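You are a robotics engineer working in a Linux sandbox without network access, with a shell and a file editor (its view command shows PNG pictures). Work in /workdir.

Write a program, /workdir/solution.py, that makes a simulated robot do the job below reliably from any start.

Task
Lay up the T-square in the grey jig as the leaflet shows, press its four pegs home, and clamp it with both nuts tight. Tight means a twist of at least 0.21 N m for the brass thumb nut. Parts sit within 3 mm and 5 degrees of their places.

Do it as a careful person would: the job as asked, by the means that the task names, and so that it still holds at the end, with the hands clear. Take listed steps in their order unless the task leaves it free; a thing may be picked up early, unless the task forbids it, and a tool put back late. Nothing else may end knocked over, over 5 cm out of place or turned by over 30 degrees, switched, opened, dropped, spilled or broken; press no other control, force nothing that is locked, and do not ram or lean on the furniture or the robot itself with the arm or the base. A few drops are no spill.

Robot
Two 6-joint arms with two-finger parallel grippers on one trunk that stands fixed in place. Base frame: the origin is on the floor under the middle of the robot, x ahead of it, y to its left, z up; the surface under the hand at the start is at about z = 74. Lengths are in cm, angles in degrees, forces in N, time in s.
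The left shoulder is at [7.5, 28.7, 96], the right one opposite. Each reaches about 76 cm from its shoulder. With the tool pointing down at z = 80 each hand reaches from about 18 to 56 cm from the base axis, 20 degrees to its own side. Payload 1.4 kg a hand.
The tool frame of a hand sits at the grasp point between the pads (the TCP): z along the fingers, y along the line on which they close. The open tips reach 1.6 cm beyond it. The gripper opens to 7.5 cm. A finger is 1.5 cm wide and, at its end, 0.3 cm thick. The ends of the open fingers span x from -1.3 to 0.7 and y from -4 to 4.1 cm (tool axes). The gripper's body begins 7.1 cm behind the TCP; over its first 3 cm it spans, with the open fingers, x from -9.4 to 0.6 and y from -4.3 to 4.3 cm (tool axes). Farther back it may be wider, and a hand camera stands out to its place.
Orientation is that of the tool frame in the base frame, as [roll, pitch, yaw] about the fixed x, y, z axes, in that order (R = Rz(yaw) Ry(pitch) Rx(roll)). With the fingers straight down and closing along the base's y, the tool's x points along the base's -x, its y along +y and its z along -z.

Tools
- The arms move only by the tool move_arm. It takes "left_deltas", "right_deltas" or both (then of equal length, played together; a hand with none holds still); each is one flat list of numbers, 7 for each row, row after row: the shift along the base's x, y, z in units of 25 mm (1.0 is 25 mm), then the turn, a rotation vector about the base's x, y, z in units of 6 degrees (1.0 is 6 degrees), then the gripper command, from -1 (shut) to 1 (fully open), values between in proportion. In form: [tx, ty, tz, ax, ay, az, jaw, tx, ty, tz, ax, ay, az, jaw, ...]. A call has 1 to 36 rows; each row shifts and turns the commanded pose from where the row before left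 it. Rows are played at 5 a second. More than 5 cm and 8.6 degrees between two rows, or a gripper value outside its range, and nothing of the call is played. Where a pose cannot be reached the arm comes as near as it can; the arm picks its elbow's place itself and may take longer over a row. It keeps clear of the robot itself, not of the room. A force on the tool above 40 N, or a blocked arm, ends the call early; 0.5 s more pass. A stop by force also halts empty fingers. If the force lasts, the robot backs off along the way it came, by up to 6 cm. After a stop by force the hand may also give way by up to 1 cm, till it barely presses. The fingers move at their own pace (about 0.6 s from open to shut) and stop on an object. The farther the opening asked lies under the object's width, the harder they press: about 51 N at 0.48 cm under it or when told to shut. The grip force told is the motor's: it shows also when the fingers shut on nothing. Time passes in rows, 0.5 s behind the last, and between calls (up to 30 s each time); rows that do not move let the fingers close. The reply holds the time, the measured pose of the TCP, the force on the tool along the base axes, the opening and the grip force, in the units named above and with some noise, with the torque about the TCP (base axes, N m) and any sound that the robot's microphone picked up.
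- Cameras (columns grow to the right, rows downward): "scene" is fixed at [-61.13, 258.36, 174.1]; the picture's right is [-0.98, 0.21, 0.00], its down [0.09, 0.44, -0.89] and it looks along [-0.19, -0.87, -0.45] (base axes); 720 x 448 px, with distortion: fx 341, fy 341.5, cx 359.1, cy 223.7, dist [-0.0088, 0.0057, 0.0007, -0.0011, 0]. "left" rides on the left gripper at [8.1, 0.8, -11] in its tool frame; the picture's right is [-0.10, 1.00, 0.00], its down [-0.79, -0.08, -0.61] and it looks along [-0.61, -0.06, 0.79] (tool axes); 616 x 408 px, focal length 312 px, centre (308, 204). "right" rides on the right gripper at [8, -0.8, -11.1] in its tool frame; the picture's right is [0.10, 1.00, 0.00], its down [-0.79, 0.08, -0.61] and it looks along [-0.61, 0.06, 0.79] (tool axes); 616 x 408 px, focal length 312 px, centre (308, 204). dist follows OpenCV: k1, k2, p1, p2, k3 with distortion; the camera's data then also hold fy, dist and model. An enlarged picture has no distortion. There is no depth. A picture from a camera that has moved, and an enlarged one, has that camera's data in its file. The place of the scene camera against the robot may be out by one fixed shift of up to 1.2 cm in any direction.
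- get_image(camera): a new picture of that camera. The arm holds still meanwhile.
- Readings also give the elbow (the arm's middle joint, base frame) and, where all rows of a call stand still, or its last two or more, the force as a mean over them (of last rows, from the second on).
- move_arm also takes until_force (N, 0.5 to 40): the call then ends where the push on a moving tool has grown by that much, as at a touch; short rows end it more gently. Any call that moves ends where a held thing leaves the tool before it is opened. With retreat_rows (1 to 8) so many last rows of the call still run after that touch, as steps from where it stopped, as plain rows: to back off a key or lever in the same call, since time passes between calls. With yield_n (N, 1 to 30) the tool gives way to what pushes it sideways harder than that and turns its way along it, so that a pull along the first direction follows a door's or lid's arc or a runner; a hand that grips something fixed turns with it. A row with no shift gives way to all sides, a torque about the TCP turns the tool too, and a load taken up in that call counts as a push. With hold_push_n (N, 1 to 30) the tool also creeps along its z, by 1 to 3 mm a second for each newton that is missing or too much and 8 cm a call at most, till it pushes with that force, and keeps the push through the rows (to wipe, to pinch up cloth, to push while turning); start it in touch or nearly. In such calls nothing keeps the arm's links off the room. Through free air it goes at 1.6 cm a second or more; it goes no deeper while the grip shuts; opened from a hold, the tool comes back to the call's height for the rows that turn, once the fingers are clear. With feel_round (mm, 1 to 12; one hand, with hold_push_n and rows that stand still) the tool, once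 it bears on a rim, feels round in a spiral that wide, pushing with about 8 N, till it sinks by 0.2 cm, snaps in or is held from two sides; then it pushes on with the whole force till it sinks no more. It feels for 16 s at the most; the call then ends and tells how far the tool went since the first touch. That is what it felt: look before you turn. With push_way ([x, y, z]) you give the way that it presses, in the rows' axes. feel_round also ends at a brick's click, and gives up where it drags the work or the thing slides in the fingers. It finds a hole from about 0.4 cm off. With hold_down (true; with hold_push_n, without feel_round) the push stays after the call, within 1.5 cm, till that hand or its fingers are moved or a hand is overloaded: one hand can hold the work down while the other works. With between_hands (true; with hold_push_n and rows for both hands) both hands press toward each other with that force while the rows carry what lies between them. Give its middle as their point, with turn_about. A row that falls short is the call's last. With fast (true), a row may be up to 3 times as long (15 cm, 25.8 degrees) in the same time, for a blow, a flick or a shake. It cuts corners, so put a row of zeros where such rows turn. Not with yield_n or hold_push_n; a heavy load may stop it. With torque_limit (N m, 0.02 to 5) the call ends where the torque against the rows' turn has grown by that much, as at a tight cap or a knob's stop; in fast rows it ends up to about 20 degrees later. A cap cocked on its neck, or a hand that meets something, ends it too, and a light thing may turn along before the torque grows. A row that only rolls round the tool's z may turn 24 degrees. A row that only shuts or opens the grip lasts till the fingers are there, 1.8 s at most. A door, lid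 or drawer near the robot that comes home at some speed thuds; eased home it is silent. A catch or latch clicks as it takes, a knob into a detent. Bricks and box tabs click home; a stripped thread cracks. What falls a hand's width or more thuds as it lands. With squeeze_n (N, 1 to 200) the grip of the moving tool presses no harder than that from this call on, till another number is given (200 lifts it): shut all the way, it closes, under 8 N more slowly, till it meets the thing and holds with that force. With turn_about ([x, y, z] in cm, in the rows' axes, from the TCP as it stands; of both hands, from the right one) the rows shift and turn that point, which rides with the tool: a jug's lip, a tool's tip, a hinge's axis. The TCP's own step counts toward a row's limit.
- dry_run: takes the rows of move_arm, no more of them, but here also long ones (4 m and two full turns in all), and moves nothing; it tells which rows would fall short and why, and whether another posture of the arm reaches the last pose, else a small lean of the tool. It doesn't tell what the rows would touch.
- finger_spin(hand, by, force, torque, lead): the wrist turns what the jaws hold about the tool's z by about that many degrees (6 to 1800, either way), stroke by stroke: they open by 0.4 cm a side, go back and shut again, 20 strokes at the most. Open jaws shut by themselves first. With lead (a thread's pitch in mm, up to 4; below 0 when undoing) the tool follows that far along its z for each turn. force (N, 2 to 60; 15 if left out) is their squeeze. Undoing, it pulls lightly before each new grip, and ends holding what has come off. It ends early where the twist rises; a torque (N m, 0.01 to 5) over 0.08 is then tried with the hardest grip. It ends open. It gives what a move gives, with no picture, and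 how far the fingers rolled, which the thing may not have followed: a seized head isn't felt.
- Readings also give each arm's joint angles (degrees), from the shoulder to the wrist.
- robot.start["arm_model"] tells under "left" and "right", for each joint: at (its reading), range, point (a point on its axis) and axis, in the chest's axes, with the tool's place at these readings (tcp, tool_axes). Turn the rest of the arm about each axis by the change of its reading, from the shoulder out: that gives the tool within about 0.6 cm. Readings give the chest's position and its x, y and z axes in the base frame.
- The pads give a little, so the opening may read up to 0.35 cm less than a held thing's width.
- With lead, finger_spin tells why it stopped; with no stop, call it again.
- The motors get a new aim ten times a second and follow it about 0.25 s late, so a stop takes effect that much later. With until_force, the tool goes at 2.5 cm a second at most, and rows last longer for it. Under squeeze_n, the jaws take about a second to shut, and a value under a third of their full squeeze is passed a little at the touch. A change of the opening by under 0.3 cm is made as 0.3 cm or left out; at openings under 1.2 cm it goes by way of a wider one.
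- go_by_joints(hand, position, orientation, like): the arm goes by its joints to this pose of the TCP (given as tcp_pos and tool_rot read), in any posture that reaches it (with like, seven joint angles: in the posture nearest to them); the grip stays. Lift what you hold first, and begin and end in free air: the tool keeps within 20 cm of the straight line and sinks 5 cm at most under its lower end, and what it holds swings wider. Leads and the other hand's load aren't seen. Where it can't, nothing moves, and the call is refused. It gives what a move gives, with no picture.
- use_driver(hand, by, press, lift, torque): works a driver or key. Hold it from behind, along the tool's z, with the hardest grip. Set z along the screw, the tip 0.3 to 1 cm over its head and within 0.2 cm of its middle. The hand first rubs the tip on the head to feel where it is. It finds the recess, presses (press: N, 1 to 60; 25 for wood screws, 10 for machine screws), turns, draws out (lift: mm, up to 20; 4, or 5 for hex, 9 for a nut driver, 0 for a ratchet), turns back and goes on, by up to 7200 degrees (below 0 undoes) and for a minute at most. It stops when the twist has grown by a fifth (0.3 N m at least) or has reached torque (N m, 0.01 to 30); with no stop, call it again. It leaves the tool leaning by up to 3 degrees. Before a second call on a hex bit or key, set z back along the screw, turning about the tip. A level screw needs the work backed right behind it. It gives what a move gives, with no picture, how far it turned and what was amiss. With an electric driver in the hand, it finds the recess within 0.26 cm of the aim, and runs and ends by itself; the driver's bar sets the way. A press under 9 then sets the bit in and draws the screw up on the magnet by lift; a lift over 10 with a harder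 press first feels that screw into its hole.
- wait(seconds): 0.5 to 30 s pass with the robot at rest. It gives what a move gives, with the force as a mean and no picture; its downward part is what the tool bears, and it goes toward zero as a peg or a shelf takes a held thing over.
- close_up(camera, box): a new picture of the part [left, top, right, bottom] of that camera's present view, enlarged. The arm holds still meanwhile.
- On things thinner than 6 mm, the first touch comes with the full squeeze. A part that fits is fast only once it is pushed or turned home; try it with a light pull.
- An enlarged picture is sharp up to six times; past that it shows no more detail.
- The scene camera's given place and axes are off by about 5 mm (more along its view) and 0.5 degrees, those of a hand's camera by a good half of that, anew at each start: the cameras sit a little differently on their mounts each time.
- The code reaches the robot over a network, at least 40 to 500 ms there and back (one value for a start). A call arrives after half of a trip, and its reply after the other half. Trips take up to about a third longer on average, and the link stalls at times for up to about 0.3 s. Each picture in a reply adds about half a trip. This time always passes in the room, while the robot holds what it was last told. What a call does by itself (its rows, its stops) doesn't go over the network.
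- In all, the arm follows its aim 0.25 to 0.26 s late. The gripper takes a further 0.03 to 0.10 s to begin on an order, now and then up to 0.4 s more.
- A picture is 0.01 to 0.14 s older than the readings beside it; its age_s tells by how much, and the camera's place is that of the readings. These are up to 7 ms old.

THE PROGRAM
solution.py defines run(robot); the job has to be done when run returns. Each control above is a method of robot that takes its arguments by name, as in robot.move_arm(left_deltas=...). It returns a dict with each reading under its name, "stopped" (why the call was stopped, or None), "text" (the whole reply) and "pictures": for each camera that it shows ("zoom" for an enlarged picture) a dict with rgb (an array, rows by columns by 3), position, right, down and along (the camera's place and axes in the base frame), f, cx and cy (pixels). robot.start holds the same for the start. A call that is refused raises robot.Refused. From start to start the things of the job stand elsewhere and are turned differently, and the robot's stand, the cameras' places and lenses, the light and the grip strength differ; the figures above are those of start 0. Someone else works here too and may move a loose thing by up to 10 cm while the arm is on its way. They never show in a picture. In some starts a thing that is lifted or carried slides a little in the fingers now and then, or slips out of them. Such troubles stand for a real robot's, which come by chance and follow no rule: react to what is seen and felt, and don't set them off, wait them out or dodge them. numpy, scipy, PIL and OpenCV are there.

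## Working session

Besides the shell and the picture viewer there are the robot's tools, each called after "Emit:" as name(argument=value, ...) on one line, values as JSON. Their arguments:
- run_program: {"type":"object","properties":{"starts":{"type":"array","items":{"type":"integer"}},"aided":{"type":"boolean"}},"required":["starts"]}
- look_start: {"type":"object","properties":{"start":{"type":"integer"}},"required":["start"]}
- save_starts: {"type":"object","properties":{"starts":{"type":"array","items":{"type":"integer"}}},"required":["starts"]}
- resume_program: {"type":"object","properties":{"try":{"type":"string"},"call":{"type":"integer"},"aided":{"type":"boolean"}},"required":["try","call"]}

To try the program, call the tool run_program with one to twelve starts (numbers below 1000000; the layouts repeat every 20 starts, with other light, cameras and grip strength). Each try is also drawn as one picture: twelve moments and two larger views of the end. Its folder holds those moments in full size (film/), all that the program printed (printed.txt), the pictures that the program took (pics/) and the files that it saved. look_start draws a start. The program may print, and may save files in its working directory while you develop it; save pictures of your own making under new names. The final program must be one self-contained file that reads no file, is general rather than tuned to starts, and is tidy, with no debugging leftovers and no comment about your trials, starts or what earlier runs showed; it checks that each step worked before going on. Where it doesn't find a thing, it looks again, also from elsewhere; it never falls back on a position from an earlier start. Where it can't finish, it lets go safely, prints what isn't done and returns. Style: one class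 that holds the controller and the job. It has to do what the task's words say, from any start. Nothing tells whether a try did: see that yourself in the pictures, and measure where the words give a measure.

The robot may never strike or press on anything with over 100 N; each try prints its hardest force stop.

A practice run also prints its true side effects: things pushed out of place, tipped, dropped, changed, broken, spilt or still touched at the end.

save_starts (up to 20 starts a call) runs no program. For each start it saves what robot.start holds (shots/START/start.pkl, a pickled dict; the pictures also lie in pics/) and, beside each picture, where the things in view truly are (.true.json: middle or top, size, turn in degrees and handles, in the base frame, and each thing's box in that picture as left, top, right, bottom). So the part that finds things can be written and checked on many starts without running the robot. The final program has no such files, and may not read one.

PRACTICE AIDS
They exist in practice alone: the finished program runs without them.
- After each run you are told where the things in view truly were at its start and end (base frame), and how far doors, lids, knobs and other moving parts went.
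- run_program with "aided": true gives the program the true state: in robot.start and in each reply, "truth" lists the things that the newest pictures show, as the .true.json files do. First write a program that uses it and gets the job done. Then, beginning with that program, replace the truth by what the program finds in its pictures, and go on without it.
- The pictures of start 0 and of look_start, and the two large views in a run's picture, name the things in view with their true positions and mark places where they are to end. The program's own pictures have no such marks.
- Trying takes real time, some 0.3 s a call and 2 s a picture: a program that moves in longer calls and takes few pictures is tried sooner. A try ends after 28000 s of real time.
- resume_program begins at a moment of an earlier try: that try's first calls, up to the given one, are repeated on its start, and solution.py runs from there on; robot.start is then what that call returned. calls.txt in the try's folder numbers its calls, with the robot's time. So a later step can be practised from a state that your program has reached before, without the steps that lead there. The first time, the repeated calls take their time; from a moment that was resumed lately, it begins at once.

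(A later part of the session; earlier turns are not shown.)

```bash
cd /workdir; cat src/h_*.py
```

```text
    # ------------------------------------------------------------ laying up

    def every(self, kind):
        return [part for part in self.parts if part.kind.endswith(kind)]

    def next_part(self, kind, seat):
        """The part of this kind that is in a hand or astray, or else the loose one nearest to the seat."""
        loose = [part for part in self.every(kind) if part.seat is None]
        return min(loose, key=lambda part: norm((part.pose - self.jig.pose @ seat)[:3, 3])
                   * (part.kind == kind and not part.lost and all(hand.held is not part for hand in self.hands)))

    def nudge(self, peg):
        """Pushes a peg that no grip can take toward the side where there is most room."""
        middle, others = apply(peg.pose, 0.4 * Z), self.around(peg)
        hand, choices = self.nearest_hand(middle), []
        heading = bearing(hand.arm, middle)
        for way, aside in itertools.product(ring(0, 0, 0, 1, 12), (-30, 0, 30)):
            axes = self.steepest(hand, apply(flat(*middle, heading), 3 * X), heading + aside, room=15)[:3, :3]
            start = pose(middle - 2 * way, axes) @ shift(*-TIP)
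            room = [self.clearance(shift(*far * way) @ start, 0, others) for far in (0, 2, 4)]
            room += [apart(placed(peg, shift(*2 * way + 0.4 * Z) @ peg.pose), thing) for thing in others]
            choices.append((min(room) + 0.2 * norm(np.cross(way, peg.pose[:3, 0])), shift(z=-0.3) @ start, 4 * way))
        peg.lost = True
        self.shove(hand, *max(choices, key=lambda choice: choice[0])[1:])

    def drag(self, part, seat):
        """Drags a flat part that no grip can take, by its top, to where a grip promises best."""
        others, top = self.around(part), apply(part.pose, part.size[2] * Z)

        def promise(way):
            stages = [placed(part, shift(*share * way + 0.5 * Z) @ part.pose) for share in (0.5, 1)]
            overlap = -min(apart(stage, thing) for stage in stages for thing in others)
            if overlap > 0.4:
                return -9 - overlap
            return self.choose_grip(placed(part, shift(*way) @ part.pose), seat)[0] - 0.04 * norm(way) - max(overlap, 0)

        ways = apply(turn(Z, yaw_of(part.pose)), np.vstack([ring(0, 0, 0, far, 8) for far in (1.2, 3, 6)]))
        hand, way = self.nearest_hand(top), max(ways, key=promise)
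        start = self.steepest(hand, top, bearing(hand.arm, top), room=20)
        hand.jaw, part.lost = -1.0, True
        self.park(self.other(hand))
        self.route(hand, shift(z=3) @ start)
        self.press(hand, start, -6 * Z)
        self.travel(hand, shift(*way) @ self.tool(hand), step=0.25, force=2.5 * unit(way) - 6 * Z)
        self.relax(hand)
        self.rise(hand, 4)
        part.pose = shift(*way) @ part.pose

    def stand_up(self, peg):
        """Lays a fallen peg on the jig's plate, takes it again aslant, and sets it on end there."""
        merit, hand, grip, peg.pose = self.choose_grip(peg, shift(z=0.5) @ FREE_SPOT)
        if merit < 0.1 or lean_of(peg.pose) > 20:
            return self.nudge(peg)
        self.park(self.other(hand))
        self.pick(hand, peg, grip)
        self.put_back(hand)
        peg.pose = self.jig.pose @ FREE_SPOT
        hand = self.nearest_hand(peg.pose[:3, 3])
        self.park(self.other(hand))
        self.pick(hand, peg, tipped((-0.6, 0, 0.03), 0, 45))
        hand.grip = hand.grip @ ON_END
        recast(peg, "peg", peg.pose @ ON_END)
        self.put_back(hand)

    def make_ready(self, part, seat):
        """Finds a part that is astray and brings it to where it can be taken. Returns the hand and the grip."""
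        for _ in range(4):
            if part.lost:
                (self.seek_peg if part.kind.endswith("peg") else self.seek)(part)
            if part.kind == "fallen peg":
                self.stand_up(part)
                continue
            merit, hand, grip, where = self.choose_grip(part, seat)
            if merit > 0.1:
                part.pose = where
                return hand, grip
            self.nudge(part) if part.kind == "peg" else self.drag(part, seat)
        raise RuntimeError(f"no hand can take the {part.kind} to its place")

    def fetch(self, part, seat, watched=False):
        """Gets a part into a hand, while the other hand stands back or watches the seat.

        Returns the hand, and the seat turned to suit its grip.
        """
        hand = next((hand for hand in self.hands if hand.held is part), None)
        if hand and part.lost:
            with contextlib.suppress(RuntimeError):
                self.check_load(hand)
        if hand and (part.lost or part.kind == "fallen peg"):
            self.put_back(hand)
        if hand is None or hand.held is None:
            hand, grip = self.make_ready(part, seat)
        if watched:
            self.watch(self.other(hand), seat[:3, 3] + 2 * Z)
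        else:
            self.park(self.other(hand))
        if hand.held is None:
            self.pick(hand, part, grip)
            self.check_load(hand)
        return hand, inv(self.jig.pose) @ self.best_turn(hand, part, self.jig.pose @ seat, inv(hand.grip), 0.8)[1]

    def off_seat(self, part, seat, marks):
        """How far the part's marks lie beside their places, and how far above them, at the most."""
        misses = apply(inv(self.jig.pose) @ part.pose, marks) - apply(seat, marks)
        return norm(misses[:, :2], axis=1).max(), misses[:, 2].max()

    def insert(self, hand, seat, mouth, marks):
        """Lines the held part up over guides that begin at the height of mouth, and lowers it to a seat."""
        part, depth = hand.held, mouth - 0.07 - seat[2, 3]
        way = self.line_up(hand, shift(z=depth) @ seat, marks, 0.055)
        goal = shift(z=-depth) @ self.tool(hand, hand.angles + way * np.eye(6)[SHOULDER])
        self.dip(hand, way, np.clip(depth, 0.4, 0.8))
        if depth > 1:
            self.see_work(hand, marks)
            if self.off_seat(part, seat, marks)[1] > depth - 0.15:
                raise RuntimeError(f"the {part.kind} stands on the edge of its place")
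            goal = self.jig.pose @ seat @ inv(hand.grip)
        self.press(hand, goal, -3 * Z, 0.25)
        self.see_work(hand, marks)
        tips_below = np.clip(-apply(inv(hand.grip), TIP)[2], 0, 0.35)
        if self.off_seat(part, seat, marks)[1] > 0.36 + tips_below:
            raise RuntimeError(f"the {part.kind} does not lie flat in its place")

    def see_laid(self, shot, part, seat, reach):
        """Measures where a part lies in the jig, near a seat and at its height. Returns that pose."""
        known, part.seat, part.pose = part.seat, None, self.jig.pose @ seat
        try:
            self.see_jig(shot)
            part.pose = self.jig.pose @ seat
            self.see_loose(shot, part, reach, 0.02)
        finally:
            part.seat = known
        found = inv(self.jig.pose) @ part.pose
        return flat(*found[:2, 3], seat[2, 3], yaw_of(found))

    def count_in(self, part, seat):
        """From now on the part belongs to the jig and moves with it."""
        part.seat, part.pose = seat, self.jig.pose @ seat

    def lay(self, kind, seat, mouth, marks, slack=0.25):
        """Lays a part at a seat in the jig, and sees that it lies there after letting go."""
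        part, marks = self.next_part(kind, seat), np.outer(marks, X)
        hand, seat = self.fetch(part, seat)
        self.insert(hand, seat, mouth, marks)
        self.release(hand)
        for shot in self.second_looks(hand, part.pose[:3, 3], *[apply(part.pose, mark + AROUND) for mark in marks]):
            with contextlib.suppress(RuntimeError):
                found = self.see_laid(shot, part, seat, slack + 0.3)
                if self.off_seat(part, seat, marks)[0] < slack:
                    return self.count_in(part, seat if kind == "nut" else found)
        raise RuntimeError(f"the {kind} is not in its place")

    def draw_jig(self):
        """Draws the jig nearer, since its far stud lies beyond the reach of both hands."""
        head = self.jig.home @ shift(y=HEAD)
        self.slide_jig(shift(-np.clip(head[0, 3] - 46, 0, 7)) @ head @ turn(Z, -9) @ shift(y=-HEAD))

    def rake(self, stem):
        """Hooks the shut finger tips behind the stem's tail and swings it about its head, toward the robot."""
        hand = self.nearest_hand(apply(stem.pose, TAIL * X))
        near = np.sign(apply(inv(stem.pose), hand.arm.points[0])[1])
        board = np.clip(apply(stem.pose, 8.4 * X)[2] - BATTEN, self.floor, self.floor + 0.5)
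        hand.jaw = -1.0
        self.park(self.other(hand))

        def swung(degrees):
            head = flat(*apply(stem.pose, 8.4 * X)[:2], board + BATTEN, yaw_of(stem.pose) - near * degrees)
            return head @ turn(Y, -2.3) @ shift(-8.4)

        swings, grip = np.arange(-15, 45), tipped((-13, 0, 0.05), 0, 34)
        eases = np.array([self.ease(hand, stem, swung(swing), grip, 5.6) for swing in swings])
        swing = swings[eases > eases.max() - 0.3].mean()
        if swing > 0:
            tips = [apply(stem.pose, (-11, -near * behind, -0.35)) for behind in (4.0, 3.8, 3.6, 3.4)]
            end, push = apply(swung(swing), (-11, -near * 2.3, -0.6)), 0 * Z
        else:   # too near for a hook: the tips drag it back by its top
            tips, end, push = [apply(stem.pose, (-12, 0, 0.5))], apply(swung(swing), (-12, 0, 0.5)), -7 * Z
        starts = [self.solve(hand, self.steepest(hand, tip, 8 * near)) for tip in tips]
        first = next((angles for angles, room in starts if room > 7), starts[-1][0])
        last = self.solve(hand, self.steepest(hand, end, 8 * near, room=20))[0]
        self.route(hand, self.tool(hand, self.raised(hand, first, 3)))
        self.dip(hand, (first - hand.angles)[SHOULDER], 0)
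        self.play((hand, self.lead(hand, np.linspace(first, last, 24)[1:], 1.5 * unit(end - tips[0]) + push)), hold=2)
        self.relax(hand)
        self.rise(hand, 3)
        stem.pose = swung(swing)
        self.seek(stem)

    def lay_stem(self):
        """Lays the stem in the jig a little short of its stop, holding it by its tail."""
        stem, seat = self.every("stem")[0], shift(y=-2) @ STEM_SEAT
        if not any(hand.held for hand in self.hands):
            self.seek(stem)
            for enough in (0.6, 0.6, 0.5, 0.35, 0.2):
                if self.choose_grip(stem, seat)[0] > enough or apart(stem, self.jig) < 1:
                    break
                self.rake(stem)
        self.lay("stem", seat, FENCE, (-11, -2), slack=1.0)

    def see_stem(self, hand, seat):
        """Measures the stem, which is expected at a seat, against the jig."""
        stem, head = self.every("stem")[0], apply(self.jig.pose, (0, HEAD, 4))
        self.count_in(stem, seat)
        self.park(self.other(hand))
        self.route(hand, self.steepest(hand, head, -20 * hand.aside, shift(2, 0, -6)))
        shot = self.look(hand, apply(self.jig.pose, grid((-8, 8), (HEAD - 3, HEAD + 3), [4])))
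        self.count_in(stem, self.see_laid(shot, stem, seat, 2.2))

    def push_stem_home(self):
        """Pushes the stem by its tail end against the stop at the head."""
        stem, hand = self.every("stem")[0], self.nearest_hand(apply(self.jig.pose, TAIL * Y))
        for beyond in (1.7, 2.1, 2.5):
            tail, short = stem.seat[1, 3] - 14, STEM_SEAT[1, 3] - stem.seat[1, 3]
            behind = self.jig.pose @ tipped((0, tail - 2, 2.7), 90, 33)
            self.shove(hand, behind, (short + beyond) * self.jig.pose[:3, 1])
            self.see_stem(hand, shift(y=short) @ stem.seat)
            if stem.seat[1, 3] > STEM_SEAT[1, 3] - 0.1:
                return
        raise RuntimeError("the stem does not lie against its stop")

    def lay_filler(self, side):
        """Pushes the stem's head out of the bay on this side (1: the far one), and lays a filler there."""
        stem, hand = self.every("stem")[0], self.nearest_hand(apply(self.jig.pose, TAIL * Y))
        carrying = any(one.held for one in self.hands)
        if self.retries and not carrying:
            self.see_stem(hand, stem.seat)
        for attempt in range(4):
            inside, edge = side * apply(stem.seat, 12 * X)[0], apply(stem.seat, (8, -1.9 * side, 0))[0]
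            if inside < (-0.15 if side > 0 else 0.1) or carrying:
                return self.lay("filler", shift(4.75 if side > 0 else -4.81, HEAD, 3.55), FENCE, (-2.85, 2.85))
            start, way = (edge + 1.3, inside + 1.0) if side > 0 else (edge - 2.0, inside + 1.7)
            beside = self.jig.pose @ tipped((start, 7, 2.8), 0, 30)
            self.shove(hand, beside, -side * (way + 0.3 * attempt) * self.jig.pose[:3, 0])
            self.see_stem(hand, STEM_SEAT)
        raise RuntimeError("the stem lies in the filler's way")

    def peg_seat(self, bore):
        """The seat of a peg, under the hole in the red cheek that is nearest to this place along the head."""
        holes = apply(self.every("red cheek")[0].seat, np.outer(BORES, X))
        return shift(*holes[np.abs(holes[:, 0] - bore).argmin(), :2], PEG_HOME)

    def drive(self, hand):
        """Presses the held peg down ever harder, until it is heard to snap home, and lets go."""
        for force in range(7, 32, 4):
            if "snap" not in self.heard:
                self.play((hand, [hand.angles + self.effort(hand, hand.angles, -force * Z)]), hold=3)
        self.release(hand)

    def set_peg(self, bore):
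        """Sets a peg into its hole, with the other hand watching from the side, and presses it down."""
        marks, peg = np.zeros((1, 3)), self.next_part("peg", self.peg_seat(bore))
        hand, seat = self.fetch(peg, shift(z=0.3) @ self.peg_seat(bore), watched=True)
        seat, self.heard = shift(z=-0.3) @ seat, ""
        self.dip(hand, self.line_up(hand, shift(z=STACK - 0.05 - PEG_HOME) @ seat, marks, 0.04, self.other(hand)), 0.8)
        self.see_jig(self.look(hand, box_of(peg, 2)))
        if self.off_seat(peg, seat, marks)[1] > 1.6:
            raise RuntimeError("the peg stands on the edge of its hole")
        self.press(hand, self.jig.pose @ shift(z=0.6) @ seat @ inv(hand.grip), -3 * Z, 0.25)
        self.drive(hand)
        self.count_in(peg, seat)

    def see_proud(self, hand, part):
        """How far a peg or a nut stands above its seat."""
        for shot in self.second_looks(hand, part.pose[:3, 3], box_of(part, 2)):
            with contextlib.suppress(RuntimeError):
                self.see_jig(shot)
                return self.see_height(shot, part)
        raise RuntimeError(f"the {part.kind} is not at its place")

    def check_peg(self, bore):
        """Sees that a peg is home, and grips and presses it again while it is not."""
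        peg = min(self.every("peg"), key=lambda peg: norm((peg.pose - self.jig.pose @ self.peg_seat(bore))[:3, 3]))
        hand = min(self.hands, key=lambda hand: norm((self.tool(hand) - peg.pose)[:3, 3]))
        for _ in range(3):
            proud = self.see_proud(hand, peg)
            if proud < (0.25 if "snap" in self.heard else 0.12):
                return
            _, hand, grip, where = self.choose_grip(placed(peg, shift(z=proud) @ peg.pose), shift(z=0.3) @ peg.seat)
            self.park(self.other(hand))
            hand.jaw, self.heard, hold = jaw_for(2.6), "", inv(self.jig.pose) @ where @ grip
            self.route(hand, shift(z=2.5) @ self.jig.pose @ hold)
            self.see_jig(self.look(hand, box_of(peg, 2)))
            self.travel(hand, self.jig.pose @ hold, step=0.8)
            self.grasp(hand, peg, self.jig.pose @ hold)
            self.drive(hand)
        raise RuntimeError("the peg does not go home")

    # ------------------------------------------------------------ clamping

    def nut_on(self, side):
        """The nut on the far stud (side 1) or on the near one."""
        return max(self.every("nut"), key=lambda nut: side * nut.seat[0, 3])

    def choose_stroke(self, nut):
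        """The hand, its first pose in the nut's frame, and the degrees of the longest easy stroke."""
        choices = []
        for hand in self.hands:
            headings = bearing(hand.arm, nut.pose[:3, 3]) - yaw_of(nut.pose) + span(90, 7.5)
            for tilt in range(14, 44, 4):
                grip = tipped((tilt / 60 - 0.8, 0, 0.75), 0, tilt)
                easy = [heading for heading in headings
                        if self.ease(hand, nut, nut.pose @ turn(Z, heading), grip, NUT_OPENING) > 0.7]
                sweep = (len(easy) - 1) // 4 * 30
                if sweep > 0:
                    first = turn(Z, np.mean(easy) + sweep / 2) @ grip
                    choices.append((sweep + 5 * hand.aside - 0.1 * tilt, hand, first, sweep))
        if not choices:
            raise RuntimeError("no hand can turn the nut")
        return max(choices, key=lambda choice: choice[0])[1:]

    def see_nut(self, hand, nut):
        """Shifts the jig to where a look at this nut puts it."""
        expected = nut.pose
        self.play((hand, []), hold=3)
        try:
            self.see_loose(self.look(hand, box_of(nut, 1)), nut, 1.0)
        finally:
            self.jig.lost = nut.lost
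        self.put_jig(shift(*(nut.pose - expected)[:3, 3]) @ self.jig.pose)

    def swing(self, hand, nut, first, angles, **options):
        """Takes the tool round a nut, through these clockwise angles from its first pose."""
        path = [hand.angles]
        for angle in angles:
            path.append(self.solve(hand, nut.pose @ turn(Z, -angle) @ first, path[-1])[0])
        return self.play((hand, self.lead(hand, np.array(path[1:]))), **options)

    def work_nut(self, nut, squeeze, stroke):
        """Grips a nut again and again for a stroke, until stroke(hand, first pose, degrees) says enough."""
        hand, first, sweep = self.choose_stroke(nut)
        self.park(self.other(hand))
        hand.jaw = jaw_for(NUT_OPENING)
        self.route(hand, shift(z=2.5) @ nut.pose @ first)
        self.see_nut(hand, nut)
        self.travel(hand, nut.pose @ first, step=0.8)
        for count in itertools.count(1):
            if nut.turned > 1.6 * FREE_RUN:
                raise RuntimeError("the nut does not come down on the bar")
            want = self.solve(hand, nut.pose @ first, hand.angles)[0]
            self.settle(hand, want, self.leverage(hand, want, [nut.pose[:3, 3]], (0.6, 0.6, 1), 2), 0.24)
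            self.set_jaw(0, hand, squeeze=squeeze)
            if not 2.5 < hand.width < 3.1:
                raise RuntimeError("the nut is not between the fingers")
            before = self.tool(hand)
            try:
                enough = stroke(hand, first, sweep)
            finally:
                made = -wrap(yaw_of(self.tool(hand) @ inv(before)) + 90) + 90
                nut.turned += made
                nut.seat[2, 3] = max(NUT_START - nut.turned / 360 * PITCH, NUT_HOME - 0.05)
                self.put_jig(self.jig.pose)
            self.anchor(hand, hand.angles)
            self.set_jaw(NUT_OPENING, hand)
            if enough:
                break
            self.swing(hand, nut, first, np.linspace(made, 0, int(abs(made) / 15) + 3)[1:], fast=True)
            if count % 6 == 0:
                self.see_nut(hand, nut)
        self.rise(hand, 2.5)
        return hand

    def run_down(self, side, degrees=np.inf):
        """Spins a nut down in a light grip, until it has made so many degrees in all or is snug."""
        nut = self.nut_on(side)

        def stroke(hand, first, sweep):
            left = degrees - nut.turned
            sweep = np.clip(left, 15, sweep)
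            if nut.turned + sweep < FREE_RUN - 150:
                return self.swing(hand, nut, first, np.arange(15, sweep + 1, 15), fast=True)
            return self.swing(hand, nut, first, np.arange(7.5, sweep + 1, 7.5), torque_limit=0.13) or left < sweep + 15

        self.work_nut(nut, 10, stroke)

    def tighten(self, side):
        """Turns a nut on in a hard grip, by small steps, until the wrist reads the full twist."""
        nut = self.nut_on(side)

        def stroke(hand, first, sweep):
            angle, step = wrap(yaw_of(nut.pose @ first @ inv(self.tool(hand)))), 1.0
            while angle < sweep and hand.torque[2] < TIGHT:
                angle, before = angle + step, self.tool(hand)
                self.swing(hand, nut, first, [angle])
                step = min(step + 1, 3) if yaw_of(before @ inv(self.tool(hand))) > 0.7 * step else 1.0
            return hand.torque[2] >= TIGHT

        hand = self.work_nut(nut, 200, stroke)
        if nut.seat[2, 3] + self.see_proud(hand, nut) > NUT_HOME + 0.3:
            raise RuntimeError("the nut is not down on the bar")

    def return_jig(self):
        """Slides the jig back to where it was found."""
        if norm(gap(self.jig.home, self.jig.pose)[:2]) > 1.2:
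            self.slide_jig(self.jig.home)

    # ------------------------------------------------------------ the job as a whole

    def steps(self):
        """Each step in words, its method and that method's arguments, in the leaflet's order."""
        return [("find the jig and the parts", self.find_things),
                ("draw the jig within reach", self.draw_jig),
                ("lay the dark cheek", self.lay, "dark cheek", shift(0, HEAD, BED), FENCE, (-7.2, 7.2)),
                ("lay the stem", self.lay_stem),
                ("push the stem to its stop", self.push_stem_home),
                ("lay the far filler", self.lay_filler, 1),
                ("lay the near filler", self.lay_filler, -1),
                ("lay the red cheek", self.lay, "red cheek", shift(0, HEAD, 4.05), FENCE, (-7.2, 7.2)),
                *[step for number, bore in enumerate(BORES[::-1], 1) for step in (
                    (f"set peg {number} in", self.set_peg, bore), (f"press peg {number} home", self.check_peg, bore))],
                ("lay the bar", self.lay, "bar", shift(0, HEAD, STACK), STUD_TOP + 0.15, (-STUD, STUD)),
                ("set the far nut on", self.lay, "nut", shift(STUD, HEAD, NUT_START), STUD_TOP, [0]),
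                ("set the near nut on", self.lay, "nut", shift(-STUD, HEAD, NUT_START), STUD_TOP, [0]),
                ("run the far nut down", self.run_down, 1, FREE_RUN),
                ("run the near nut down snug", self.run_down, -1),
                ("tighten the near nut", self.tighten, -1),
                ("make the far nut snug", self.run_down, 1),
                ("tighten the far nut", self.tighten, 1),
                ("try the near nut again", self.tighten, -1)]

    def regroup(self):
        """After a mishap: lets go of all but a carried part, lifts the hands and finds the jig again."""
        for hand in self.hands:
            self.anchor(hand, hand.angles)
            if hand.held and hand.width < hand.held.size[1] - 0.5:
                hand.held.lost, hand.held = True, None
            if not hand.held and hand.jaw == -1 and hand.width > 0.3:
                self.set_jaw(hand.width + 1.2, hand)
            if self.tool(hand)[2, 3] < self.floor + 11:
                self.rise(hand, 3.5)
        if self.jig.lost:
            self.seek_jig()

    def empty_hands(self):
        for hand in self.hands:
            if hand.held:
                self.put_back(hand)

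    def clear_hands(self):
        self.regroup()
        self.empty_hands()
        for hand in self.hands:
            self.park(hand)

    def attempt(self, name, step, *arguments):
        """Does a step, and after a mishap tries it again, at times with a fresh grip. Returns whether it is done."""
        for self.retries in range(TRIES):
            try:
                if self.retries:
                    self.regroup()
                if self.retries % 4 == 3:
                    self.empty_hands()
                step(*arguments)
                return True
            except (RuntimeError, ValueError, self.robot.Refused) as mishap:
                print(f"While trying to {name}: {mishap}.")
        return False

    def run(self):
        """Does the steps in order as far as they succeed, clears up, and prints the outcome."""
        for hand in self.hands:
            self.find_mount(hand)
        undone = self.steps()
        while undone and self.attempt(*undone[0]):
            undone.pop(0)
        undone = [step[0] for step in undone]
        closing = [("put down what the hands hold", self.clear_hands)] * bool(undone)
        closing += [("slide the jig back", self.return_jig)] * (self.jig.home is not None)
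        undone += [step[0] for step in closing + [("take the hands away", self.clear_hands)] if not self.attempt(*step)]
        print("Not done: " + "; ".join(undone) + "." if undone else "The T-square is laid up, pegged and clamped.")


def run(robot):
    TSquareJob(robot).run()
```

```bash
cd /workdir; cat src/g_*.py
```

```text
    # ------------------------------------------------------------ following things

    def scene(self):
        return [self.jig] * (self.jig.pose is not None) + self.parts + self.fixtures

    def around(self, part):
        return [thing for thing in self.scene() if thing.shape is not part.shape]

    def put_jig(self, where):
        """Notes a new pose of the jig, and so of all that lies in it."""
        self.jig.pose = where
        for part in self.parts:
            if part.seat is not None:
                part.pose = where @ part.seat

    def track(self, shots, things, pivot, spread, shifts):
        """The share of their edges that is met, and the move that takes things to where the shots show them.

        The first shot is searched through these shifts, which are given in the pivot's frame.
        """
        shot, view, grippers = shots[0], shots[0].views[0], [self.gripper(hand) for hand in self.hands]
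        others = self.scene() + grippers
        points, along = map(np.vstack, zip(*[outline(thing, shot.camera[:3, 3], others) for thing in things]))
        seen = in_frame(view, pixels(view, apply(inv(shot.camera), points)))
        if seen.sum() < 10:
            return 0, np.eye(4)
        shifts = shifts @ pivot[:3, :3].T
        field = edge_field(view, cover(shot, view, [shot.gripper]), 1.5)
        merit = scan(shot, view, field, *thin(points[seen], along[seen], 250), shifts)
        merit = merit * (1 - 0.15 * (norm(shifts, axis=1) / (norm(shifts, axis=1).max() + 1e-9)) ** 2)
        lands = pixels(view, apply(inv(shot.camera), thin(points[seen], along[seen], 9)[0] + shifts[:, None]))
        coarse = [Record(camera=one.camera, views=one.views[:1]) for one in shots]
        best = 0, np.eye(4)
        for rank in range(5):
            peak = merit.argmax() if rank else norm(shifts, axis=1).argmin()
            merit[norm(lands - lands[peak], axis=2).max(1) < (4 if rank else 2)] = -1
            for rounds in ((3, 2.5, 2, 2), (7, 6, 5, 4, 4, 3, 3, 2, 2))[:1 + (rank in (1, 2))]:
                move = align(coarse, things, others, pivot, spread, rounds, shift(*shifts[peak]))[0]
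                move, met, _ = align(shots, things, others, pivot, spread, (2, 1.5, 1.5, 1, 1), move)
                if met > best[0] + 0.01:
                    best = met, move
            if rank and best[0] > 0.86:
                break
        return best

    def fit_jig(self, shot):
        """As track, for the jig with what lies in it."""
        things = [self.jig] + [part for part in self.parts if part.seat is not None]
        return self.track([shot], things, self.jig.pose @ shift(0, HEAD / 2, BED), (0.7, 0.7, 0.4, 0.6, 0.6, 2),
                          grid(span(1.2, 0.1), span(1.2, 0.1), [0]))

    def jig_move(self, shot):
        """The move that takes the jig to where the shot shows it."""
        met, move = self.fit_jig(shot)
        self.jig.lost = met < 0.5
        if self.jig.lost:
            raise RuntimeError("the jig is not where it was")
        return move

    def see_jig(self, shot):
        self.put_jig(self.jig_move(shot) @ self.jig.pose)

    def side_view(self, hand, part):
        """A shot of a part from the watching hand, its camera corrected by the jig in the picture."""
        shot = self.look(hand, box_of(part, 2.5))
        shot.camera = inv(self.jig_move(shot)) @ shot.camera
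        return shot

    def see_loose(self, shot, part, reach, rise=0.25, enough=SEEN):
        """Finds a part within reach of where it is expected, and by about rise above or below."""
        spread = 0.7, 0.7, rise, 2 * rise, 2 * rise, 3
        met, move = self.track([shot], [part], part.pose, spread,
                               grid(span(reach, 0.1), span(reach, 0.1), span(2 * rise, 0.125)))
        part.lost = met < (GLIMPSED if part.kind == "fallen peg" else enough)
        if part.lost:
            raise RuntimeError(f"the {part.kind} is not where it was")
        part.pose = move @ part.pose

    def see_height(self, shot, part):
        """How far a peg or a nut in the jig stands above its seat."""
        met, move = self.track([shot], [part], part.pose, (0.03, 0.03, 1, 0.3, 0.3, 8), grid([0], [0], span(1.3, 0.03)))
        if met < 0.5:
            raise RuntimeError(f"the {part.kind} is not at its place")
        return (move @ part.pose - part.pose)[2, 3]

    def see_held(self, hand, *shots):
        """Measures how the held part sits in the fingers, where it may have slid or tipped."""
        part, pivot, fits = hand.held, self.tool(hand) @ shift(0.4, 0, 1.2), []
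        for reach, tip in [(0.7, 0)] + [(1.4, tip) for tip in (3, -3, 6, -6, 12, -12, 20, -20)]:
            part.pose = pivot @ turn(Y, tip) @ inv(pivot) @ self.tool(hand) @ hand.grip
            met, move = self.track(shots, [part], pivot, (0.3, 0.06, 0.3, 0.5, 2, 0.5),
                                   grid(span(reach, 0.07), [0], span(reach, 0.07)))
            fits.append((met - 0.006 * abs(tip), met, move @ part.pose))
            if met > (0.76 if part.size[0] > 10 else 0.6):
                break
        _, met, where = max(fits, key=lambda fit: fit[0])
        part.lost = met < SEEN
        hand.grip = hand.grip if part.lost else inv(self.tool(hand)) @ where
        part.pose = self.tool(hand) @ hand.grip
        if part.lost:
            raise RuntimeError(f"the {part.kind} is not as it was in the fingers")

    def check_load(self, hand):
        """Sees that the hand still holds its part, and how."""
        self.see_held(hand, self.look(hand, apply(self.tool(hand), grid((-3, 3), (-3, 3), (0, 3)))))

    def see_work(self, hand, marks, watcher=None):
        """Measures the jig and the held part against each other, most finely round the part's marks."""
        shot = self.look(hand, *[apply(hand.held.pose, mark + AROUND) for mark in marks])
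        self.see_jig(shot)
        self.see_held(hand, *[self.side_view(watcher, hand.held)] if watcher else [], shot)

    # ------------------------------------------------------------ moving things

    def clearance(self, tool, width, things, load=(), floor=np.inf):
        """How far a hand with this opening, and its load, keep from things and from the board or a lower floor."""
        movers = [Record(shape=gripper_shape(round(width, 1), True), pose=tool), *load]
        lowest = min(apply(mover.pose, corners)[:, 2].min() for mover in movers for corners, _ in mover.shape.solids)
        gaps = [apart(mover, thing) for mover in movers for thing in things]
        return min([lowest - min(self.floor, floor) + 0.6] + gaps)

    def raised(self, hand, angles, height):
        """These joint angles with the tool lifted by about so much, by the shoulder alone."""
        return angles + np.eye(6)[SHOULDER] * np.degrees(height / forward(hand.arm, angles)[1][2, SHOULDER])

    def rise(self, hand, height, step=1.0):
        """Lifts the tool straight up or, near the limits of the joints, by the shoulder alone."""
        goal = shift(z=height) @ self.tool(hand)
        if self.solve(hand, goal, hand.angles)[1] > 8:
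            return self.travel(hand, goal, step=step)
        path = np.linspace(hand.angles, self.raised(hand, hand.angles, height), int(height / step) + 2)
        self.play((hand, self.lead(hand, path[1:])), hold=2)

    def route(self, hand, goal):
        """Goes up, across and down to a tool pose, as low as the things on the way allow."""
        last, room = self.solve(hand, goal)
        if room < -6:
            raise RuntimeError(f"the {hand.side} hand cannot get to {goal[:3, 3].round(1)}")
        here, things = self.tool(hand), [thing for thing in self.scene() if thing is not hand.held]
        things += [self.gripper(other) for other in self.hands if other is not hand]
        width = max(hand.width, OPEN / 2 * (hand.jaw + 1))
        for height in min(here[2, 3], goal[2, 3]) + np.arange(0, 20, 1.0):
            corners = [self.raised(hand, angles, max(height - end[2, 3], 0))
                       for angles, end in ((hand.angles, here), (last, goal))]
            count = max(norm((goal - here)[:3, 3]) / 2.5, np.abs(corners[1] - corners[0]).max() / 6)
            across = np.linspace(*corners, int(count) + 2)
            tools = (self.tool(hand, angles) for angles in across)
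            if all(self.clearance(tool, width, things, [placed(hand.held, tool @ hand.grip)] if hand.held else []) > 1.3
                   for tool in tools):
                break
        up, down = (np.linspace(a, b, int(np.ceil(np.abs(b - a).max() / 2)) + 1)[1:]
                    for a, b in ((hand.angles, corners[0]), (corners[1], last)))
        aims = self.lead(hand, np.vstack([up, across[1:], down]))
        for corner in (len(aims) - len(down), len(up)):
            aims[corner:corner] = aims[corner - 1:corner]
        self.play((hand, aims), hold=2)
        self.anchor(hand, hand.aim)

    def stand(self, hand, where):
        """Brings a hand near a tool pose, unless it is there."""
        if norm((where - self.tool(hand))[:3, 3]) > 3:
            self.route(hand, where)

    def park(self, hand):
        self.stand(hand, pointing((36, 30 * hand.aside, 94), 0, 5))

    def watch(self, hand, place):
        """Puts a hand where its camera sees a place in the jig from its own side, out of the other's way."""
        hand.jaw = 1.0
        self.stand(hand, pointing(apply(self.jig.pose, place), -65 * hand.aside, 36) @ shift(5, 0, -24))

    def slide_jig(self, goal):
        """Slides the jig over the board, holding it by the fences at its head and at its tail."""
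        holds = tipped((-7.9, HEAD, 2.5), 0, 5), tipped((0, TAIL - 0.6, 2.5), 90, 14)
        for hand, hold in zip(self.hands, holds):
            hand.jaw = 1.0
            self.route(hand, shift(z=4) @ self.jig.pose @ hold)
            self.see_jig(self.look(hand))
            self.travel(hand, self.jig.pose @ hold, step=1)
        self.set_jaw(0, *self.hands)
        if any(abs(hand.width - 5.4) > 0.5 for hand in self.hands):
            raise RuntimeError("the jig's fences are not in the fingers")
        move = levelled(goal) @ inv(levelled(self.jig.pose))
        move[2, 3] = 0
        ends = [move @ self.tool(hand) for hand in self.hands]
        for pull in (3, 4, 5, 6):
            misses = [(end - self.tool(hand))[:3, 3] * (1, 1, 0) for hand, end in zip(self.hands, ends)]
            if norm(misses, axis=1).max() < 0.5:
                break
            plans = []
            for hand, end, miss in zip(self.hands, ends, misses):
                path = self.trace(hand, [end], norm(miss) / 12 + 0.01)
                plans.append((hand, self.lead(hand, path, pull * miss / max(norm(miss), 0.5))))
            self.play(*plans, hold=2)
        self.relax(*self.hands)
        self.set_jaw(OPEN, *self.hands)
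        self.put_jig(move @ self.jig.pose)
        for hand in self.hands[::-1]:
            self.rise(hand, 6, 2)
        self.see_jig(self.look(self.hands[0]))
        if norm(gap(goal, self.jig.pose)[:2]) > 1.2:
            raise RuntimeError("the jig did not slide all the way")

    def room_for(self, part, tool, opening):
        """The clearance of a hand that is about to take a part."""
        return self.clearance(tool, opening, self.around(part), floor=box_of(part)[:, 2].min())

    def ease(self, hand, part, where, grip, opening):
        """How comfortable a grip is with the part at this pose: one at best, below zero if unfit."""
        tool = where @ grip
        if roll_of(hand.arm, tool) > 112:
            return -9
        angles, room = self.solve(hand, tool)
        room = min(room / 15, (angles[ELBOW] - ELBOW_STRAIGHT) / 36, 1)
        if room < 0:
            return room
        return room * min(self.room_for(placed(part, where), tool, opening) / 0.5, 1)

    def best_turn(self, hand, part, where, grip, gape):
        """The ease of a grip, and the part's pose, for the best of the turns at which it looks the same."""
        turns = [where @ turn(Z, yaw) for yaw in np.arange(0, 360, part.period)]
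        eases = [(self.ease(hand, part, one, grip, width_of(part, grip) + gape), one) for one in turns]
        return max(eases, key=lambda one: one[0] - 0.002 * roll_of(hand.arm, one[1] @ grip))

    def choose_grip(self, part, seat):
        """The merit, hand, grip and turned pose of the part that serve best where it lies and at its seat."""
        low, spots = GRIPS[part.kind]
        on_plate = abs((part.pose - self.jig.pose)[2, 3] - PLATE) < 0.5
        choices, lift = [], shift(z=0.4 * on_plate)     # the finger tips may touch the plate
        for hand in self.hands:
            for heading, spot, tilt in grid((0, 90)[:1 + (part.kind == "fallen peg")], spots, np.arange(2, 42, 4)):
                grip = turn(Z, heading) @ tipped((spot, 0, low), 0, tilt)
                lying, where = self.best_turn(hand, part, lift @ part.pose, grip, GAPES[-1])
                seated = self.best_turn(hand, part, self.jig.pose @ seat, grip, 0.8)[0] if lying > 0 else lying
                merit = 0.85 * min(lying, seated) + 0.15 * max(lying, seated) - 0.002 * tilt - 0.02 * spots.index(spot)
                choices.append((merit, hand, grip, inv(lift) @ where))
        chance = np.random.default_rng(self.retries)    # a retry gets a slightly different grip and view
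        return max(choices, key=lambda choice: choice[0] * (1 + 0.03 * min(self.retries, 3) * chance.random()))

    def steepest(self, hand, place, heading, offset=shift(*-TIP), room=10):
        """The steepest tool pose, by offset from a place, that leaves the joints so many degrees of room."""
        tools = [pointing(place, heading, tilt) @ offset for tilt in range(10, 56)]
        return next((tool for tool in tools if self.solve(hand, tool)[1] > room), tools[-1])

    def views(self, hand, place, *details):
        """Shots of a place from above, from one side after another."""
        self.park(self.other(hand))
        for aside in (0, -35, 35):
            self.route(hand, self.steepest(hand, place, bearing(hand.arm, place) + aside, shift(5, 0, -18)))
            yield self.look(hand, *details)

    def second_looks(self, hand, place, *details):
        """A shot from where the hand is, and then others from above."""
        yield self.look(hand, *details)
        yield from self.views(hand, place, *details)

    def nearest_hand(self, place):
        return min(self.hands, key=lambda hand: norm(hand.arm.points[0] - place))

    def see_lying(self, shot, part, roughs):
        """The merit and pose of the best fit of a part near these rough poses, flat or propped up."""
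        view, tip, fits = shot.views[0], np.degrees(np.arctan(BATTEN / part.size[0])), [(0, roughs[0])]
        field, others = edge_field(view, cover(shot, view, [shot.gripper]), 1.0), self.around(part)
        for roll, pitch in [(0, 0), (0, tip), (0, -tip), (0, 2 * tip), (0, -2 * tip), (25, 0), (-25, 0)]:
            for rough in roughs:
                part.pose = rough @ turn(X, roll) @ turn(Y, pitch)
                spread = 1, 1, 0.4, 0.6 + abs(roll) / 5, 0.6 + min(abs(pitch), 5), 3
                met, move = self.track([shot], [part], part.pose, spread, grid(span(1.2, 0.15), span(1.2, 0.15), [0]))
                part.pose = move @ part.pose
                taken = any(norm((other.pose - part.pose)[:3, 3]) < 2 for other in others if other.kind == part.kind)
                if met > SEEN and lean_of(part.pose) < 40 and not taken:
                    doubt = 0.05 * unsupported(part, others, self.floor) if part.lost else 0.003 * lean_of(part.pose)
                    for where in (part.pose @ turn(Z, yaw) for yaw in range(0, part.period, 180)):
                        merit = agreement(shot, field, placed(part, where), others + [shot.gripper])
                        fits.append((merit - doubt, where))
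            if max(merit for merit, _ in fits) > 0.62:
                break
        return max(fits, key=lambda fit: fit[0])

    def seek(self, part):
        """Looks for a part round the place where it should be, until one look is sure or two agree."""
        others, expected, shots, guesses = [other for other in self.parts if other is not part], part.pose, [], []
        area = np.outer((1, 1), (-1, 1)) * (12 + part.size[0] / 2)
        for shot in self.views(self.nearest_hand(expected[:3, 3]), expected[:3, 3]):
            shots.append(shot)
            planes = [flat(*expected[:2, 3], self.floor + level) for level in LEVELS[:3 if len(shots) == 1 else None]]
            planes += [expected] * bool(1 < lean_of(expected) < 20 and expected[2, 3] < self.floor + STACK)
            finds = sorted((search(shots, others + [above(self.jig, plane[2, 3])], part, plane, area, 1)[0]
                            for plane in planes), key=lambda find: -find[0])
            roughs = [where for merit, where in finds[:3] if merit > finds[0][0] - 0.15]
            merit, where = self.see_lying(shot, part, roughs)
            confirmed = any(norm((where - guess)[:3, 3]) < 1.2 for guess in guesses)
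            if merit > (0.4 - 0.015 * self.retries if confirmed else 0.5 + 0.01 * lean_of(where)):
                part.pose, part.lost = where, False
                return
            part.pose = expected
            guesses += [where] * int(merit > 0.3)
        part.lost = True
        raise RuntimeError(f"the {part.kind} was not found")

    def seek_peg(self, peg):
        """Looks for a peg round the place where it should be, on top of whatever is there."""
        middle = peg.pose[:3, 3]
        others = [part for part in self.parts if part is not peg]
        screens = [part for part in others if part.seat is None or part.kind == "peg"]
        places = surface([self.jig] + others, grid(*(centre + span(12, 0.3) for centre in middle[:2]), [self.floor]))
        shots = list(self.views(self.nearest_hand(middle), np.r_[middle[:2], self.floor]))
        merit, middle, yaw, lean = search_stray_peg(shots, screens, places)
        if merit < 0.75:
            raise RuntimeError("the peg was not found")
        if lean:
            recast(peg, "fallen peg", flat(*middle, yaw) @ turn(Y, lean - 90) @ shift(z=-0.4))
        else:
            recast(peg, "peg", shift(*middle - 1.45 * Z))

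    def seek_jig(self):
        """Looks for the jig where it should be, and wherever its colours show."""
        expected = self.jig.pose
        for shot in self.views(next((hand for hand in self.hands if hand.held), self.hands[0]), expected[:3, 3]):
            fits = []
            for rough in [expected] + [found[0] for found in [self.spot_jig(shot, 0.4)] if found]:
                self.put_jig(rough)
                met, move = self.fit_jig(shot)
                fits.append((met, move @ rough))
            met, where = max(fits, key=lambda fit: fit[0])
            self.jig.lost = met < 0.6
            self.put_jig(expected if self.jig.lost else where)
            if not self.jig.lost:
                return
        raise RuntimeError("the jig was not found")

    def press(self, hand, goal, force, step=0.35):
        """Goes slowly to a tool pose, and there builds up a push."""
        path = self.trace(hand, [goal], step)
        aims = self.lead(hand, path)
        pushes = [aims[-1] + self.effort(hand, path[-1], force * share) for share in np.linspace(0, 1, 5)]
        self.play((hand, aims + pushes))

    def grasp(self, hand, part, goal):
        """Brings the open fingers from close by to a tool pose, and shuts them on a part."""
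        want = self.solve(hand, goal, hand.angles)[0]
        self.settle(hand, want, self.leverage(hand, want, apply(goal, [(0, 0, 1.6)]), (0.6, 0.6, 1), 2), 0.08)
        askew = untwist(inv(self.tool(hand)) @ goal)
        self.set_jaw(0, hand)
        part.lost = not -0.5 < hand.width - width_of(part, inv(part.pose) @ goal) < 0.3
        if part.lost:
            raise RuntimeError(f"the {part.kind} is not between the fingers")
        return askew

    def pick(self, hand, part, grip):
        """Takes a part up, with the tool at this pose in the part's frame."""
        tool, width = shift(z=0.4) @ part.pose @ grip, width_of(part, grip)
        hand.jaw = jaw_for(width + max(GAPES, key=lambda gape: min(self.room_for(part, tool, width + gape), 0.25)))
        self.route(hand, shift(z=3.5) @ part.pose @ grip)
        self.see_loose(self.look(hand, box_of(part, 1.5)), part, 1.8)
        self.travel(hand, shift(z=0.2) @ part.pose @ grip, step=0.8)
        tips = apply(self.tool(hand), grid((-3, 3), (-3, 3), [1.6]))
        self.see_loose(self.look(hand, tips), part, 0.4, enough=GLIMPSED)
        askew = self.grasp(hand, part, part.pose @ grip)
        hand.held, hand.grip, part.home = part, twist(askew * (1, 0, 1, 0, 1, 0)) @ inv(grip), part.pose
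        self.rise(hand, 2.5, 0.6)

    def line_up(self, hand, entry, marks, within, watcher=None):
        """Hovers where the shoulder alone, going down, takes the held part to a pose in the jig.

        marks are the points of the part that have to meet their guides. Returns the shoulder's way.
        """
        for attempt in range(6):
            want, room = self.solve(hand, self.jig.pose @ entry @ inv(hand.grip))
            if room < 1:
                break
            rates = self.leverage(hand, want, apply(self.jig.pose @ entry, marks))
            arc = rates[:, SHOULDER]
            way = arc @ rates @ (want - hand.angles) / (arc @ arc)
            rates = rates - 0.88 * np.outer(arc, arc @ rates) / (arc @ arc)
            want = self.raised(hand, want, 1.0)
            miss = norm(rates @ (want - hand.angles))
            if attempt > 1 and miss < (within + 0.015 * attempt if attempt < 5 else 0.2):
                return way
            if attempt == 0:
                self.route(hand, shift(z=0.9) @ self.tool(hand, want))
            else:
                self.settle(hand, want, rates, within)
            self.see_work(hand, marks, watcher)
        raise RuntimeError(f"the {hand.held.kind} does not come into line over its place")

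    def dip(self, hand, way, depth):
        """Turns the shoulder alone by way, and on till the tool should be lower by depth."""
        goal = self.raised(hand, hand.angles + way * np.eye(6)[SHOULDER], -depth)
        self.play((hand, self.lead(hand, np.linspace(hand.angles, goal, 9)[1:])), hold=2)

    def release(self, hand):
        """Lets go and lifts the hand clear."""
        self.relax(hand)
        hand.held = None
        self.set_jaw(hand.width + 0.9, hand)
        self.rise(hand, 3)

    def put_back(self, hand):
        """Lays the held part down where it was taken from; a peg, on the free spot of the jig."""
        part = hand.held
        over = shift(z=0.5) @ (self.jig.pose @ FREE_SPOT if part.kind.endswith("peg") else part.home)
        goal = shift(z=-0.5) @ self.best_turn(hand, part, over, inv(hand.grip), 0.8)[1] @ inv(hand.grip)
        self.route(hand, shift(z=2.5) @ goal)
        self.press(hand, goal, -2 * Z)
        self.release(hand)
        part.pose = goal @ hand.grip

    def shove(self, hand, start, way):
        """Sets the shut finger tips down at a tool pose and pushes them along a level way and back."""
        hand.jaw = -1.0
        self.park(self.other(hand))
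        self.route(hand, shift(z=3) @ start)
        self.travel(hand, start, step=0.8)
        self.travel(hand, shift(*way) @ start, step=0.3)
        self.travel(hand, shift(*-0.8 * unit(way)) @ self.tool(hand), step=0.4)
        self.rise(hand, 4)
```

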